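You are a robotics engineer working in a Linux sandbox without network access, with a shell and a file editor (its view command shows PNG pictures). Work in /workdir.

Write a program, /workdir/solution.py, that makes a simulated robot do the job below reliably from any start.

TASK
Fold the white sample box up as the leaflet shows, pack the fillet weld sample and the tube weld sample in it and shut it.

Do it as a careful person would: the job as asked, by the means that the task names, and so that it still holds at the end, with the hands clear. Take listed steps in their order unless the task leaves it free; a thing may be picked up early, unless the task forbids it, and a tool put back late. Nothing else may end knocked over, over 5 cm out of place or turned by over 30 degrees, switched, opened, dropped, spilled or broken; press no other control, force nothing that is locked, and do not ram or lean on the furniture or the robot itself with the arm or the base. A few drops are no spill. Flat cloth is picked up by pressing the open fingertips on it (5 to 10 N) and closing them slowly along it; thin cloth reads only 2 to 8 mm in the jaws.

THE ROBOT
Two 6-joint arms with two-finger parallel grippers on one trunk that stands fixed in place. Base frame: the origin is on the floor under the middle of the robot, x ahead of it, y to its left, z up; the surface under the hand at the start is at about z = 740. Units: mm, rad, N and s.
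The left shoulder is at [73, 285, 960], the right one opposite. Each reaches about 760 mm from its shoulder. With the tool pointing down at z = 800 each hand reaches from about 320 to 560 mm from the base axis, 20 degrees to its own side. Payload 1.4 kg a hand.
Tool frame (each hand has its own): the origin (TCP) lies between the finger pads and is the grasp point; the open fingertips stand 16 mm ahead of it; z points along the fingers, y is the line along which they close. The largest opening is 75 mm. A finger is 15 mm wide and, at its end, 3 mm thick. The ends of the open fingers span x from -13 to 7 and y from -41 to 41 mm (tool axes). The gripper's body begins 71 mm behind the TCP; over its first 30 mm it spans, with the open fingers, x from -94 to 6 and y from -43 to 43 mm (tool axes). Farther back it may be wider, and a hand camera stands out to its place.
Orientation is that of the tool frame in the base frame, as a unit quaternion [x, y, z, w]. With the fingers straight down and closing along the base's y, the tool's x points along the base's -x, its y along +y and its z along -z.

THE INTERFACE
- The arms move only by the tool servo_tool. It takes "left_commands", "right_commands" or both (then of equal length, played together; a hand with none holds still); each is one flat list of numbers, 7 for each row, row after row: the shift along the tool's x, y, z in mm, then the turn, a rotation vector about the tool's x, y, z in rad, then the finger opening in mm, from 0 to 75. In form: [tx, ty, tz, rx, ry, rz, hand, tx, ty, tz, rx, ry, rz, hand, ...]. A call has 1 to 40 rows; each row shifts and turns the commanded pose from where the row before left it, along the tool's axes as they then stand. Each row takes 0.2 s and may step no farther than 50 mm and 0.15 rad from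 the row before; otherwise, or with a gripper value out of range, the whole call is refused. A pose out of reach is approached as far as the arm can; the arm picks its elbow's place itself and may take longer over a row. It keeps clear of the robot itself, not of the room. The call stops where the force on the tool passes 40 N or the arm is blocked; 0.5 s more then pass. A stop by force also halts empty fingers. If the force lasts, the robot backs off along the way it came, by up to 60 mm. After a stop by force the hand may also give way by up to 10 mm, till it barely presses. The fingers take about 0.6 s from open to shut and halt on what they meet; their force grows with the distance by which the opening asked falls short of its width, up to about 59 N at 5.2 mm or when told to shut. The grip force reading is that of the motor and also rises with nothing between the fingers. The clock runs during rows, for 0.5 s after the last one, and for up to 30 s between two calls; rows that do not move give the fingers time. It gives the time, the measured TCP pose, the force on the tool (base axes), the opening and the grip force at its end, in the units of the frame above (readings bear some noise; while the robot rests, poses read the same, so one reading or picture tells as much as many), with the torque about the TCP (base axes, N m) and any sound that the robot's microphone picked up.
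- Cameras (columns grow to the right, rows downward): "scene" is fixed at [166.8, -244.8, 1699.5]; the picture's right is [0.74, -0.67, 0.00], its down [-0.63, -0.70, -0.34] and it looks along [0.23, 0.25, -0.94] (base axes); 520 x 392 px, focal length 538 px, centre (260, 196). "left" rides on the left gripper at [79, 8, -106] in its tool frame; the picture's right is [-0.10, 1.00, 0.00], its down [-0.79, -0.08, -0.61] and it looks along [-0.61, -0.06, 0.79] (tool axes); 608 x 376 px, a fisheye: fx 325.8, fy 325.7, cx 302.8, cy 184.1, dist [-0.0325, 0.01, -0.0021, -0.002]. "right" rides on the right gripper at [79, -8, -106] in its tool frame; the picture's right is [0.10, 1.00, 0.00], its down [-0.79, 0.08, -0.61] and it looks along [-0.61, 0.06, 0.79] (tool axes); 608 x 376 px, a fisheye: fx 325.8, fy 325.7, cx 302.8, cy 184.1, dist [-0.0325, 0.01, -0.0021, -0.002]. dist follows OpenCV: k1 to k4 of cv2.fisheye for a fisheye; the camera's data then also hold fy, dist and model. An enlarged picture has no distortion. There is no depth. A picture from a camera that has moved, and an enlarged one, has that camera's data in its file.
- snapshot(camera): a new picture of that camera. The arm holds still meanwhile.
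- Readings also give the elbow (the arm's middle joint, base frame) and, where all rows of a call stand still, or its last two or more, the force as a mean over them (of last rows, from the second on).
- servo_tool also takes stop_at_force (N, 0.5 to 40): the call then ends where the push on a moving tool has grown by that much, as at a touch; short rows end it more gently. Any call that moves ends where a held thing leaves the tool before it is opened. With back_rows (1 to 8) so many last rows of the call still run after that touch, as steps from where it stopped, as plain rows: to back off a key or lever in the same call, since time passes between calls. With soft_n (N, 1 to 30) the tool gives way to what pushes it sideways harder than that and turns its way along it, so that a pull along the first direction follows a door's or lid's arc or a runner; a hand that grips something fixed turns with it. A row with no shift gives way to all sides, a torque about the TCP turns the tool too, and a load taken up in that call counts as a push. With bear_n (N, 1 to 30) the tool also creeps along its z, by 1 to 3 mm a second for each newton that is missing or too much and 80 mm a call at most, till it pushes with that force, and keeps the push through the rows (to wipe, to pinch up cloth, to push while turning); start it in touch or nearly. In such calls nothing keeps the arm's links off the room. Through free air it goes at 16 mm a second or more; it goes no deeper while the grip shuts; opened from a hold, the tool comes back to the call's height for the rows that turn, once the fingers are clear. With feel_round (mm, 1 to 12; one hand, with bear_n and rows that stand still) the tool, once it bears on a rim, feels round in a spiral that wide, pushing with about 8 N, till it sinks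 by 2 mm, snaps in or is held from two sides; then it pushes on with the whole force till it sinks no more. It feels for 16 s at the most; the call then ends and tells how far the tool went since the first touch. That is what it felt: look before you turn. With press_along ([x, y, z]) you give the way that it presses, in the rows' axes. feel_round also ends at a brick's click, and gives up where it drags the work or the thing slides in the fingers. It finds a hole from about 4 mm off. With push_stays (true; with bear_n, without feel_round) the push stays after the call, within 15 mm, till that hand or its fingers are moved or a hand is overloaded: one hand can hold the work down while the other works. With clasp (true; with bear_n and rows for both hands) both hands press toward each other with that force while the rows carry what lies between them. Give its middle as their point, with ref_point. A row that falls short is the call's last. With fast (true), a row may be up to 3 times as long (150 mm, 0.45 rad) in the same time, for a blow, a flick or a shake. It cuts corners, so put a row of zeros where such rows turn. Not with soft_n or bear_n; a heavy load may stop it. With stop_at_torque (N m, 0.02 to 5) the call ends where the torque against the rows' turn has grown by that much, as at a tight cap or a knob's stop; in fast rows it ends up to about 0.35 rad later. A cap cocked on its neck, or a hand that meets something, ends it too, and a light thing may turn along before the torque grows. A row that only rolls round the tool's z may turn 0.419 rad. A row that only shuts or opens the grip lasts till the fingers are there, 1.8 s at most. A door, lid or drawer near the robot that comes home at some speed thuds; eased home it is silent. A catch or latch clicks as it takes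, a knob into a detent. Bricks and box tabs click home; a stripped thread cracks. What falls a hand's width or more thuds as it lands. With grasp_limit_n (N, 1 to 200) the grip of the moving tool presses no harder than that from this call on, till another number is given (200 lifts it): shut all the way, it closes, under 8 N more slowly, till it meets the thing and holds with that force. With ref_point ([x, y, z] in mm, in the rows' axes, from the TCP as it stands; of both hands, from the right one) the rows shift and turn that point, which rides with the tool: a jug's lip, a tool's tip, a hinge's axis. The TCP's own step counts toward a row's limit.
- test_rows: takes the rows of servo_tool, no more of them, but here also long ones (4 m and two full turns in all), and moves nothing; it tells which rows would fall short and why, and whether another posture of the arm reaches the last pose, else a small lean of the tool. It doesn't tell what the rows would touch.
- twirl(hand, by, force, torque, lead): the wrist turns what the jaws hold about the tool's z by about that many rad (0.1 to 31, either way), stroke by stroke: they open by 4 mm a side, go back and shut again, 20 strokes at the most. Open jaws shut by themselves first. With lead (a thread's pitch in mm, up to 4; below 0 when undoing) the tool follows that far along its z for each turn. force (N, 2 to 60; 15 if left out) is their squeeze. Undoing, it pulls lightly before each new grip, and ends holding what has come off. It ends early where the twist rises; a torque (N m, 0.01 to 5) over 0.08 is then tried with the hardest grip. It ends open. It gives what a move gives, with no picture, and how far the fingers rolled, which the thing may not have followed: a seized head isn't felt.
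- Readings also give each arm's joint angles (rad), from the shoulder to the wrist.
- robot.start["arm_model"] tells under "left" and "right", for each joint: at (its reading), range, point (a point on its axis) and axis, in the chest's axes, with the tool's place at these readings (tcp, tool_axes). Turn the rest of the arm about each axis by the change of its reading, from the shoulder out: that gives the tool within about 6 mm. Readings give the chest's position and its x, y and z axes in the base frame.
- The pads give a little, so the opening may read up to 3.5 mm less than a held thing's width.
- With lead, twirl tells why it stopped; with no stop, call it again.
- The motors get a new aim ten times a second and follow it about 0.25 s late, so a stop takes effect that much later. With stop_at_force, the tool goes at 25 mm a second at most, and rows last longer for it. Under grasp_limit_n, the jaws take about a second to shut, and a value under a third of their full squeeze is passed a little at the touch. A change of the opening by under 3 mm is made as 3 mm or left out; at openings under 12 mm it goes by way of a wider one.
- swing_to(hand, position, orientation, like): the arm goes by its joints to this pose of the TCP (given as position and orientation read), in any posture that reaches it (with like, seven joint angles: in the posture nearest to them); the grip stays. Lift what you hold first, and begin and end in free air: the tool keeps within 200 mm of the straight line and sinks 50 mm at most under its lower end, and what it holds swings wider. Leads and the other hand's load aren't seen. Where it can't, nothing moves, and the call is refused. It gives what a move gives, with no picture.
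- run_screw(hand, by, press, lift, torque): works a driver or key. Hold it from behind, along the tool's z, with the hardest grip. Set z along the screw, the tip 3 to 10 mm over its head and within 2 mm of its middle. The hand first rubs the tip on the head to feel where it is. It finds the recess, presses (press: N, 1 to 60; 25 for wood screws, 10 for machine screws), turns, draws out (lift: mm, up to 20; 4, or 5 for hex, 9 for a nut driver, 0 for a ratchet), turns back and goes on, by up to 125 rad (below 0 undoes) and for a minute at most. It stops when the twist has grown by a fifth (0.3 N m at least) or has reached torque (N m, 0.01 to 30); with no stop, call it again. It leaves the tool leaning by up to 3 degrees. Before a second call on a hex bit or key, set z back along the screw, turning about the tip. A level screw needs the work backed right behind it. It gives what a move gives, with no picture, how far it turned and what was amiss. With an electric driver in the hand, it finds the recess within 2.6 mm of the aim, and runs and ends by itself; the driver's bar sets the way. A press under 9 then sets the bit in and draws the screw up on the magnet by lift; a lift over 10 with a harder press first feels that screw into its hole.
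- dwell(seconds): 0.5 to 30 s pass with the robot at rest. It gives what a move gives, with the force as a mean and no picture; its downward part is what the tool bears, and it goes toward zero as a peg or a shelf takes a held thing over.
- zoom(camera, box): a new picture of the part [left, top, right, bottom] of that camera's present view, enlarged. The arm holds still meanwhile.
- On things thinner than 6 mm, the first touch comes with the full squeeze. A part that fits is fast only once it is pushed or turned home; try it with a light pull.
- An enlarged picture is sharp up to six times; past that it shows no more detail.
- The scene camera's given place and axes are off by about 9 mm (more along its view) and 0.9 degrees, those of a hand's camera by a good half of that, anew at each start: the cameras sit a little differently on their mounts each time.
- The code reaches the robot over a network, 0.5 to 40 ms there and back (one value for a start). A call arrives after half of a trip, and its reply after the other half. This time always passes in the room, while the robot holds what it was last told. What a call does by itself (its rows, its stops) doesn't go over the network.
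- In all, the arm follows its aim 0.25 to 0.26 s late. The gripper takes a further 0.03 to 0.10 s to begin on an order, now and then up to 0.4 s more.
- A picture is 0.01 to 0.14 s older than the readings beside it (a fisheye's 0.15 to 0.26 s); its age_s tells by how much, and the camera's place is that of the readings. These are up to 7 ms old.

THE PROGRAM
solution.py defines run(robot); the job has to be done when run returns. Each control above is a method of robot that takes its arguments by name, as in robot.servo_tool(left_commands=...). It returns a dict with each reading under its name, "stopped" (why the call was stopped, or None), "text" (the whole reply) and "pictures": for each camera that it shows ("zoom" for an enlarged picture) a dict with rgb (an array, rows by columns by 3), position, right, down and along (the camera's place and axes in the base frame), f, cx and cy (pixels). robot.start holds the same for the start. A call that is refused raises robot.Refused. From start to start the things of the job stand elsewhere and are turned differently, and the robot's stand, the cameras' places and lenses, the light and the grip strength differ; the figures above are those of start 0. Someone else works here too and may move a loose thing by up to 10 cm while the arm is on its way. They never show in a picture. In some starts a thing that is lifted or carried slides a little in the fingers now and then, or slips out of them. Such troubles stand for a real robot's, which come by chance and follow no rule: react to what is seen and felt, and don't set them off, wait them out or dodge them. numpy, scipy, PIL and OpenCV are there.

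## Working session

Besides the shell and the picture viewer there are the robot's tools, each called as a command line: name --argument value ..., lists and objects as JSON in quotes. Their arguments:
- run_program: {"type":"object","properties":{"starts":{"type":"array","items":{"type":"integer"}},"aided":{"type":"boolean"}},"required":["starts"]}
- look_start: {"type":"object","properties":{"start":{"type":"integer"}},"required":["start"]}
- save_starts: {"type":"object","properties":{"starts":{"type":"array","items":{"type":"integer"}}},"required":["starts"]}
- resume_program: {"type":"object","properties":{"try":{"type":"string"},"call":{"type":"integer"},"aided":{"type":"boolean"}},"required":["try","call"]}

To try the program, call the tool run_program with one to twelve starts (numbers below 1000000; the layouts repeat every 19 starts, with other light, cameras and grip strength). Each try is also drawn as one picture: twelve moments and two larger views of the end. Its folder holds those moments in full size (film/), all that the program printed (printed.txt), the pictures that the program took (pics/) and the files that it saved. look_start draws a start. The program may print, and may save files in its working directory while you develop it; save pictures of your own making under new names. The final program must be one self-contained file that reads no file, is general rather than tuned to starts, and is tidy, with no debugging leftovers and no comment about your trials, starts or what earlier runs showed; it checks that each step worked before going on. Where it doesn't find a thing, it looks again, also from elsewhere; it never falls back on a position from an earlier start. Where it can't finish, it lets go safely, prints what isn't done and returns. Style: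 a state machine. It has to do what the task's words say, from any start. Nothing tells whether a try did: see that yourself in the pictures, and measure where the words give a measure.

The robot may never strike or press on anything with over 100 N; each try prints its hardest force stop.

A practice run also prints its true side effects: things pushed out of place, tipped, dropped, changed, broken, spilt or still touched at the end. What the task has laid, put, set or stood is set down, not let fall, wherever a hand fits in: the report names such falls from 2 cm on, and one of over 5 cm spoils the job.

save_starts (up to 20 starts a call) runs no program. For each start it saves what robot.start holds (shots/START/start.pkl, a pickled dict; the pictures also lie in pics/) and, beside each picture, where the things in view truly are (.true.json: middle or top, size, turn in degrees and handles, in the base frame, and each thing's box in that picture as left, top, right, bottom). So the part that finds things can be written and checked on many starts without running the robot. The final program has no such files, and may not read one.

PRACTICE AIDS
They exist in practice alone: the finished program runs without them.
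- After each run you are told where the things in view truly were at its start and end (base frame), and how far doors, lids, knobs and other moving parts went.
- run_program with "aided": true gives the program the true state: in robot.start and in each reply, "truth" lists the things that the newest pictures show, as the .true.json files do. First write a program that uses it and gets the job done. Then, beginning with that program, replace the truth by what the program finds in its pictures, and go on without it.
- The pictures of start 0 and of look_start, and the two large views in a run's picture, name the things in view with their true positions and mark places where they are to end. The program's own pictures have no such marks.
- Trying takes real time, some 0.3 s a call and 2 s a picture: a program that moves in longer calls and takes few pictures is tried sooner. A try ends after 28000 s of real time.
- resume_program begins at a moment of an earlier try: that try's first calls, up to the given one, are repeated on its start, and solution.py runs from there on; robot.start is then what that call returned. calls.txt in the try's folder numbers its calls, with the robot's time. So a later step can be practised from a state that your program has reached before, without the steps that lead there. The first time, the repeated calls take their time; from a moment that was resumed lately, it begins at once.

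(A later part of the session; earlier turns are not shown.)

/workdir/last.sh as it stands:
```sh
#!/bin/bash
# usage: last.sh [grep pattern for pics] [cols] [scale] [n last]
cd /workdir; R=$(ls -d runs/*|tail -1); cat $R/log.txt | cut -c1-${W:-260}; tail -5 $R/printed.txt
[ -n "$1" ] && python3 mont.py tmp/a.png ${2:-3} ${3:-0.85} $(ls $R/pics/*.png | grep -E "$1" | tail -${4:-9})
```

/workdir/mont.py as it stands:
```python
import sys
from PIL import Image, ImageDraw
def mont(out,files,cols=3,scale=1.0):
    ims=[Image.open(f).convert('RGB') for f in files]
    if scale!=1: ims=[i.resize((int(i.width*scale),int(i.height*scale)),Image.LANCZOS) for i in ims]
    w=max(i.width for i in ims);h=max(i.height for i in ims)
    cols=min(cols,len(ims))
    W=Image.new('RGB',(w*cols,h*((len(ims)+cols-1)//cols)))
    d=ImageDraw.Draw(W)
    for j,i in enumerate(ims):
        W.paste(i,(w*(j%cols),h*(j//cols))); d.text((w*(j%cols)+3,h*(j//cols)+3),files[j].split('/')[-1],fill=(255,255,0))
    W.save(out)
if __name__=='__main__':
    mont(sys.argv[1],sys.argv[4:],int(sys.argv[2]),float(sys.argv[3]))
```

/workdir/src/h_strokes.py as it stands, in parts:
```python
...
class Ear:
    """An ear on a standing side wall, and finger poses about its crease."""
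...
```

```bash
cd /workdir; W=200 ./last.sh | grep -v "  look"
```

```text
stroke left z[ -2  -2 -10] x[ 6  8 -3] hold [ -30. -170.] z[  0   0 -10] felt [ -0.  -0. -21.]
 16 l tip [43.  98.6 82.7] w 24 miss [-1  1  1] felt [0 0 0] | S+=85 S-=84 be+=58 be-=-22 fe+=-37 fe-=-20 box=374,15,742,38,0
stroke left z[  0   0 -10] x[ 0 10  0] hold [ -30. -170.] z[  0   0 -10] felt [ -0.  -0. -21.]
 2 l tip [ 76.5 129.1  34.4] w 11 miss [-2  3  0] felt [ 0  0 -1] | 
 4 l tip [ 62.9 101.5  36.1] w 41 miss [-4 12 -2] felt [ 0 -1 -1] | S+=88 be+=91
 6 l tip [58.3 66.5 35.5] w 50 miss [-3 10 -2] felt [ 0 -1  0] | S+=91 be+=127
 8 l tip [74.5 47.3 36. ] w 8 miss [ 0 -5 -2] felt [ 0 -1 -1] | S+=89 be+=172 B=-1 box=374,15,743,38,1
 10 l tip [74.5 47.2 36.1] w 8 miss [ 0 -5 -2] felt [ 0 -1 -1] | 
 12 l tip [56.3 82.7 34. ] w 50 miss [-2  2  0] felt [0 0 1] | S+=86 be+=112 B=0 box=374,15,742,38,0
 14 l tip [ 63.5 130.2  33.4] w 32 miss [ 0 -1  1] felt [0 0 1] | S+=88 be+=95
 15 l tip [ 64.8 128.   84.9] w 32 miss [-2  1 -1] felt [ 0  0 -1] | 
stroke left z[  1   0 -10] x[-4  9  0] hold [ -30. -170.] z[  0   0 -10] felt [ -0.  -0. -21.]
 15 l tip [-41.   98.   83.3] w 24 miss [-1  1  0] felt [0 0 1] | be-=58
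  RESEED, share 0.40
stroke right z[  0   2 -10] x[ 0 10  2] hold [ 30. 180.] z[ -3   0 -10] felt [ -0.  -0. -22.]
 5 r tip [-53.6  97.7  33.9] w 52 miss [0 6 0] felt [ 0 -1  0] | S-=92 be-=103
 10 r tip [-74.5  47.7  35.8] w 9 miss [ 0 -6 -2] felt [ 0 -1  1] | S-=89 be-=172
 15 r tip [-61.2 134.   84.9] w 32 miss [-2  2 -1] felt [0 1 0] | S-=84 be-=93 box=373,15,742,38,0
SHUNT [350.  35.   0.]
  -> box=354,37,742,1,0
stroke right z[ -2   2 -10] x[ 6 -8 -3] hold [ 30. 180.] z[  0   0 -10] felt [ -0.   0. -22.]
 16 r tip [ 42.6 -99.8  84.3] w 24 miss [-1  1 -1] felt [ 0  0 -1] | S+=83 fe+=58
stroke right z[  0   2 -10] x[  0 -10  -2] hold [ 30. 180.] z[  0   0 -10] felt [ -0.   0. -21.]
 5 r tip [ 60.7 -79.8  38.4] w 44 miss [-4 -9 -4] felt [ 0  1 -1] | fe+=106
 10 r tip [ 73.  -47.1  37.1] w 8 miss [ 1  5 -3] felt [ 1  1 -1] | S+=88 fe+=172
 15 r tip [  65.2 -120.6   84.5] w 33 miss [-3  1  0] felt [ 0  0 -1] | fe+=92
SHUNT [400.   0.  15.]
  -> box=398,1,742,14,0
  RESEED, share 0.43
stroke left z[-1 -4 -9] x[ 3  8 -5] hold [  30. -170.] z[ 0  5 -8] felt [ -0.   0. -23.]
   !! call 123 servo_tool None :: left hand out of reach, approached as far as the arm can: row 4 (row 4: the arm would meet the other arm; short by 7.0 mm and 0.0 rad)
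   !! call 124 servo_tool None :: left hand out of reach, approached as far as the arm can: row 2 (row 2: the arm would meet the other arm; short by 3.0 mm and 0.0 rad)
   !! call 125 servo_tool None :: left hand out of reach, approached as far as the arm can: row 1 (row 1: the arm would meet the other arm; short by 7.0 mm and 0.017 rad)
    ~~~~~~~~^^^^^^^^^^^^^^^^^^^^^^^^^^^^^^^^^^^^^^^^^^^^^^^^^^^^^^^^^^^^^^^^^^
  File "solution.py", line 1760, in stepwise
    c.perform(s.hand, ways[i:i + every]); scene and shot(c.world, (0, 70, 60), 200); tip(c.world, s.hand, ' %d' % min(i + every - 1, len(ways) - 1))
    ~~~~~~~~~^^^^^^^^^^^^^^^^^^^^^^^^^^^
  File "solution.py", line 1306, in perform
    raise Trouble(f'the {hand} hand was stopped at its work: {stop}')
<run_path>.Trouble: the left hand was stopped at its work: out of reach
```

```bash
cd /workdir
ls runs/061_start1 | head -30; tail -4 runs/061_start1/calls.txt | cut -c1-600; grep -l "would meet" runs/*/log.txt; grep -h "would meet" runs/*/log.txt | cut -c1-200 | tail -20
```

```text
calls.txt
d051_right.pkl
d055_left.pkl
d059_left.pkl
d069_left.pkl
d076_left.pkl
d080_right.pkl
d087_left.pkl
d092_left.pkl
d094_left.pkl
d098_right.pkl
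d102_right.pkl
d109_left.pkl
d114_left.pkl
d117_right.pkl
d121_left.pkl
film
film.png
log.txt
pics
printed.txt
solution.py
122 334.0 s servo_tool
123 335.3 s servo_tool
124 336.2 s servo_tool
125 337.0 s servo_tool
runs/014_start16/log.txt
runs/019_start1/log.txt
runs/035_start1/log.txt
runs/047_start1/log.txt
runs/052_start1/log.txt
runs/061_start1/log.txt
{'stopped': None, 'text': "left hand would fall short: row 1 (row 1: the arm would meet the robot's body; short by 76.0 mm and 0.175 rad; no clear posture reaches the last pose from here)", 'left hand
{'stopped': None, 'text': "left hand would fall short: row 1 (row 1: the arm would meet the robot's body; short by 91.0 mm and 0.017 rad; no clear posture reaches the last pose from here)", 'left hand
   !! call 28 servo_tool None :: left hand out of reach, approached as far as the arm can: row 5 (row 5: the arm would meet the robot's body; short by 25.0 mm and 0.052 rad)
left hand out of reach, approached as far as the arm can: row 5 (row 5: the arm would meet the robot's body; short by 25.0 mm and 0.052 rad)
   !! call 73 servo_tool None :: right hand out of reach, approached as far as the arm can: row 2 (row 2: the arm would meet the robot's body; short by 9.0 mm and 0.0 rad) | stops so far: 4, the harde
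   !! call 93 servo_tool None :: right hand out of reach, approached as far as the arm can: row 2 (row 2: the arm would meet the other arm; short by 10.0 mm and 0.0 rad)
   !! call 274 servo_tool None :: left hand out of reach, approached as far as the arm can: row 18 (row 18: the arm would meet the other arm; short by 4.0 mm and 0.087 rad)
   !! call 276 servo_tool None :: left hand out of reach, approached as far as the arm can: row 1 (row 1: the arm would meet the other arm; short by 7.0 mm and 0.105 rad)
   !! call 277 servo_tool None :: left hand out of reach, approached as far as the arm can: row 1 (row 1: the arm would meet the other arm; short by 11.0 mm and 0.105 rad)
   !! call 278 servo_tool None :: left hand out of reach, approached as far as the arm can: row 1 (row 1: the arm would meet the other arm; short by 10.0 mm and 0.105 rad)
   !! call 297 servo_tool None :: right hand out of reach, approached as far as the arm can: row 3 (row 3: the arm would meet the robot's body; short by 4.0 mm and 0.017 rad)
   !! call 300 servo_tool None :: right hand out of reach, approached as far as the arm can: row 1 (row 1: the arm would meet the robot's body; short by 48.0 mm and 0.157 rad)
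   !! call 301 servo_tool None :: right hand out of reach, approached as far as the arm can: row 1 (row 1: the arm would meet the robot's body; short by 50.0 mm and 0.157 rad)
   !! call 302 servo_tool None :: right hand out of reach, approached as far as the arm can: row 1 (row 1: the arm would meet the robot's body; short by 50.0 mm and 0.157 rad)
   !! call 123 servo_tool None :: left hand out of reach, approached as far as the arm can: row 4 (row 4: the arm would meet the other arm; short by 7.0 mm and 0.0 rad)
   !! call 124 servo_tool None :: left hand out of reach, approached as far as the arm can: row 2 (row 2: the arm would meet the other arm; short by 3.0 mm and 0.0 rad)
   !! call 125 servo_tool None :: left hand out of reach, approached as far as the arm can: row 1 (row 1: the arm would meet the other arm; short by 7.0 mm and 0.017 rad)
```

```bash
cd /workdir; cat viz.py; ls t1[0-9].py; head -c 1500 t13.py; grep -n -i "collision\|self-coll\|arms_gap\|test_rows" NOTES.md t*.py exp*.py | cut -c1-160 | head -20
```

```text
import sys,pickle,glob,re
src=''.join(open(f).read() for f in sorted(glob.glob('/workdir/src/[a-y]_*.py')))
exec(compile(src,'lib','exec'))
np.set_printoptions(precision=1,suppress=True,linewidth=200)
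TN={'side+':'right side','side-':'left side','back ear+':'right back ear','back ear-':'left back ear','front ear+':'right front ear','front ear-':'left front ear','front':'front wall','top':'wall top','inner':'inner wall','back':'back wall','lid':'lid','wing+':'right lid wing','wing-':'left lid wing','flap':'lid flap'}
def tstate(th):
    b=th['white sample box']
    return pose(rot([0,0,math.radians(b['yaw'])]),[*b['centre'][:2],740]),{k:th[v]['now'] for k,v in TN.items() if v in th}
def draw(cam,CB,ang,img=None,col=(0,255,0),s=1):
    """CB: box -> camera"""
    if img is None: img=cv2.resize(cam.rgb,None,fx=s,fy=s,interpolation=cv2.INTER_CUBIC)
    for n,T in panel_poses(ang).items():
        o=np.array(PANELS[n][3]);M=CB@T
        z=1.5*np.sign(inv(M)[2,3])
        pts=np.concatenate([np.linspace(o[i],o[(i+1)%len(o)],12) for i in range(len(o))])
        P=apply(M,np.c_[pts,np.full(len(pts),z)])
        uv=(cam.pixels(P)+.5)*s-.5
        if (P[:,2]>-20).all(): cv2.polylines(img,[np.round(uv*16).astype(np.int32)],True,col,1,cv2.LINE_AA,4)
    return img
def sheet(ims,cols,out='/workdir/tmp/a.png',scale=1,labels=None):
    h=max(i.shape[0] for i in ims);w=max(i.shape[1] for i in ims);cols=min(cols,len(ims))
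    W=np.zeros((h*((len(ims)+cols-1)//cols),w*cols,3),np.uint8)
    for j,i in enumerate(ims):
        W[h*(j//cols):h*(j//cols)+i.shape[0],w*(j%cols):w*(j%cols)+i.shape[1]]=i
        if labels: cv2.putText(W,str(labels[j]),(w*(j%cols)+4,h*(j//cols)+16),0,0.55,(255,255,0),1,cv2.LINE_AA)
    if scale!=1: W=cv2.resize(W,None,fx=scale,fy=scale,interpolation=cv2.INTER_AREA)
    cv2.imwrite(out,W[...,::-1])
t10.py
t11.py
t12.py
t13.py
t14.py
t15.py
t16.py
t17.py
t18.py
t19.py
exec(open('t8.py').read().split('p0=np.array')[0])
for sg in (1,-1):
    WRIST_BALLS[:,0]*=sg
    g=[];b=[]
    for d,T in C:
        A=arm_balls('left',joints_for('left',T)[0],d['width']['left'])
        if d['kind']=='hand':
            B=arm_balls('right',joints_for('right',d['at']['right'])[0],d['width']['right']);g.append(arms_gap(A,B[None])[0])
        else: b.append(trunk_gap(A))
    print(sg,np.percentile(g,[0,5,25,50,75,95,100]),np.percentile(b,[0,5,25,50,75,95,100]))
NOTES.md:21:Rotate-along pry (finger turns with flap, F=7) reached 21deg without slip (run 013). 'out of reach' appears only in reply text (stopped=None) and br
NOTES.md:23:Self-collision fit (t9.py, run 015 map.pkl): platform box x<164,z 823..865; arm-base cylinder r57 to z1023; knuckle motor 73 outward r36; wrist ball
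NOTES.md:39:[044-047] deep pinch doesn't click either (T56 I120). Two hands on the front wall = too tight (self collision). travel() must never withdraw a hand 
t13.py:8:            B=arm_balls('right',joints_for('right',d['at']['right'])[0],d['width']['right']);g.append(arms_gap(A,B[None])[0])
exp5.py:7:        r = rig.robot.test_rows(left_commands=[*map(float, step[:3, 3]), *map(float, rotvec(step[:3, :3])), 0.0])
exp6.py:12:        return robot.test_rows(**{h + '_commands': rows})['text']
```

```bash
cd /workdir; cat exp5.py; cat t8.py | head -40; cat t9.py | head -50
```

```text
def run(robot):
    rig, w, _ = restore(robot, '008_start16/ck_hover.pkl'); h = 'left'
    def test(T):
        step = inv(rig.cmd[h]) @ T
        r = rig.robot.test_rows(left_commands=[*map(float, step[:3, 3]), *map(float, rotvec(step[:3, :3])), 0.0])
        log({k: v for k, v in r.items() if k != 'truth'})
    test(at_box(w, h, (135, 0, 25), lean(180, -18, 90)))
    test(at_box(w, h, (135, 0, 25), lean(180, -30, 90)))
    test(at_box(w, h, (135, 0, 25), lean(180, 10, 90)))
    rig.move(h, at_box(w, h, (0, 150, 120), lean(0, 0, 90)))
    test(at_box(w, h, (-140, 40, 60), lean(0, 20, 90)))
    test(at_box(w, h, (-140, 40, 5), lean(0, 0, 90)))
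    rig.move(h, at_box(w, h, (-140, 40, 60), lean(0, 20, 90))); both(w); log(rig.reply['text'][:1500]); log(list(rig.reply))
    shot(w, (-50, 0, 100), 130)
exec(open('viz.py').read())
from scipy.optimize import least_squares
D=pickle.load(open('runs/015_start3/map.pkl','rb'))
def balls(h,T,op,p):
    S=[];N=[]
    for s in (1,-1):
        for x,y,z,r in ((-2,1,10,6),(-3,3,-2,9),(-10,6,-22,14),(-8,12,-50,15),(-32,12,-48,16),(-58,14,-62,16)): S.append((x,s*(op/2+y),z,r+p[0]));N.append('finger')
        for x in (-14,-44,-74): S.append((x,s*p[1],-86,20+p[2]));N.append('body%d'%x)
    S+=[(-44,0,-120,p[3]),(-44,0,-166,p[4]),(p[5],8*SIDE[h],p[6],p[7]),(45,4*SIDE[h],-120,p[8])];N+=['motor','knuckle','cam','stalk']
    S=np.array(S,float);S[:,:3]=apply(T,S[:,:3])
    pts,ax=joint_axes(h,joints_for(h,T)[0])
    L=[(*pts[3],p[9]),(*(pts[3]+pts[4])/2,p[10]),(*(pts[4]+ax[4]*p[12]),p[13])]+[(*(pts[3]+(pts[2]-pts[3])*s),p[11]) for s in (.2,.4,.6,.8,1)];N+=['wrist','link','pitch']+['fore']*5
    return np.vstack([S,L]),N
def dist(d,T,p):
    a,N=balls('left',T,d['width']['left'] if d['kind']=='hand' else 75,p)
    if d['kind']=='body':
        lo=np.array([-100,-450,p[15]]);hi=np.array([p[14],450,p[16]])
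        e=np.maximum(lo-a[:,:3],a[:,:3]-hi);g=np.linalg.norm(np.maximum(e,0),axis=1)+np.minimum(e.max(1),0)-a[:,3]
        return g.min(),N[g.argmin()]
    b,_=balls('right',d['cmd']['right'],d['width']['right'],p)
    g=np.linalg.norm(a[:,None,:3]-b[None,:,:3],axis=2)-a[:,None,3]-b[None,:,3]-p[17]
    i,j=np.unravel_index(g.argmin(),g.shape);return g.min(),N[i]+'/'+N[j]
C=[];Fr=[]
for d in D:
    m=re.search(r'row 2: the arm would meet.*?short by ([\d.]+) mm',d['text'])
    L=np.linalg.norm(d['B'][:3,3]-d['A'][:3,3])
    if m: C.append((d,blend(d['A'],d['B'],1-float(m[1])/L)))
    elif 'every' in d['text']: Fr.append((d,d['B']))
p0=np.array([0,23,0,38,40,85,-112,20,12,40,35,35,0,35,140,860,900,10.])
def res(p): return np.r_[[dist(d,T,p)[0] for d,T in C],[min(0,dist(d,T,p)[0]) for d,T in Fr],(p-p0)*0.25]
p=p0
for kind in ():
    v=[dist(d,T,p) for d,T in C if d['kind']==kind];a=np.array([x[0] for x in v]);print(kind,len(a),np.percentile(a,[0,5,25,50,75,95,100]))
    print([(round(x[0]),x[1]) for x in v if abs(x[0])>10]); import collections; print(collections.Counter(x[1] for x in v).most_common(12))
    print('free',sorted((round(dist(d,T,p)[0]),dist(d,T,p)[1]) for d,T in Fr if d['kind']==kind)[:6])
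rows=[]
for d,T in C:
    if d['kind']=='body':
        g,n=dist(d,T,p0); a,N=balls('left',T,30,p0); k=(a[:,0]-a[:,3]).argmin()
        rows.append((round(g),n,T[:3,3].round(),N[k],(a[k,:3]-[a[k,3],0,0]).round()))
exec(open('t8.py').read().split('p0=np.array')[0])
def arm(h,Ts,w):
    Ts=np.array(Ts);JA=[joint_axes(h,joints_for(h,T)[0]) for T in Ts];J=np.array([a for a,b in JA]);A=np.array([b for a,b in JA])
    link=(J[:,4]-J[:,3])/74
    return dict(T=Ts,J=J,L=np.stack([-A[:,4],A[:,3],link],2),w=np.array(w),s=SIDE[h])
def pack(L): return arm('left',[T for d,T in L],[d['width']['left'] for d,T in L]),arm('right',[d['at']['right'] for d,T in L],[d['width']['right'] for d,T in L])
FING=np.array([(-2,1,9,6),(-6,4,-15,10),(-10,12,-50,14),(-35,12,-48,14),(-60,14,-62,12.)])
BODY=np.array([(-14,25,-84,18),(-44,25,-84,18),(-78,25,-80,15.)])
MID=np.array([(-44,0,-120,30),(-44,0,-166,32),(85,0,-112,10),(40,0,-120,5.)])
LINK=np.array([(55,0,0,35),(45,0,-45,25),(0,0,-74,36.)])
q0=np.r_[FING.ravel(),BODY.ravel(),MID.ravel(),LINK.ravel(),35,  150,840,890, 5, 50,100, 60]
def ch(a,p):
    f,b,m,l=p[:20].reshape(-1,4),p[20:32].reshape(-1,4),p[32:48].reshape(-1,4),p[48:60].reshape(-1,4);n=len(a['T'])
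    loc=np.concatenate([f[None,:,:3]*[1,s,1]+a['w'][:,None,None]*[0,s/2,0] for s in (1,-1)]+[np.broadcast_to(x,(n,)+x.shape) for x in (b[:,:3],b[:,:3]*[1,-1,1],m[:,:3]*[1,a['s'],1])],1)
    P=np.einsum('nij,nkj->nki',a['T'][:,:3,:3],loc)+a['T'][:,None,:3,3]
    Q=np.einsum('nij,kj->nki',a['L'],l[:,:3])+a['J'][:,4,None]
    F=np.stack([a['J'][:,3]+(a['J'][:,2]-a['J'][:,3])*u for u in (.2,.4,.6)],1)
    return np.concatenate([P,Q,F],1),np.r_[f[:,3],f[:,3],b[:,3],b[:,3],m[:,3],l[:,3],[p[60]]*3]
def dh(Q,p):
    a,ra=ch(Q[0],p);b,rb=ch(Q[1],p)
    g=np.linalg.norm(a[:,:,None]-b[:,None],axis=3)-ra[:,None]-rb[None]-p[64];g=g.reshape(len(g),-1)
    return g.min(1),g.argmin(1)
def db(Q,p):
    a,r=ch(Q[0],p);e=np.maximum(np.array([-100,-450,p[62]])-a,a-np.array([p[61],450,p[63]]))
    g=np.linalg.norm(np.maximum(e,0),axis=2)+np.minimum(e.max(2),0)-r
    e=np.stack([np.hypot(a[...,0]-60,a[...,1]-300)-p[65],a[...,2]-900-p[66],880-a[...,2]],2);g2=np.linalg.norm(np.maximum(e,0),axis=2)+np.minimum(e.max(2),0)-r
    g3=np.where(a[...,2]<880,np.hypot(a[...,0],a[...,1])-p[67]-r,999)
    g=np.concatenate([g,g2,g3],1)
    return g.min(1),g.argmin(1)
H,HF,Bo,BF=[pack([c for c in L if c[0]['kind']==k]) for k in ('hand','body') for L in (C,Fr)]
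def res(p): return np.r_[dh(H,p)[0],np.minimum(0,dh(HF,p)[0]),db(Bo,p)[0],np.minimum(0,db(BF,p)[0]),(p-q0)*np.r_[[0.3]*61,[0.03]*7]]
r=least_squares(res,q0,loss='soft_l1',f_scale=3,max_nfev=80);p=r.x;print(r.cost);print(p[:60].reshape(-1,4).round().tolist(),p[60:].round())
g,i=dh(H,p);print(np.percentile(g,[0,5,25,50,75,95,100]),dh(HF,p)[0].min())
print([(round(a),int(b//26),int(b%26)) for a,b in zip(g,i) if abs(a)>10])
g,i=db(Bo,p);print(np.percentile(g,[0,5,25,50,75,95,100]),db(BF,p)[0].min())
print([(round(a),int(b//26),int(b%26),T[:3,3].round().tolist()) for a,b,T in zip(g,i,Bo[0]['T']) if abs(a)>10])
```

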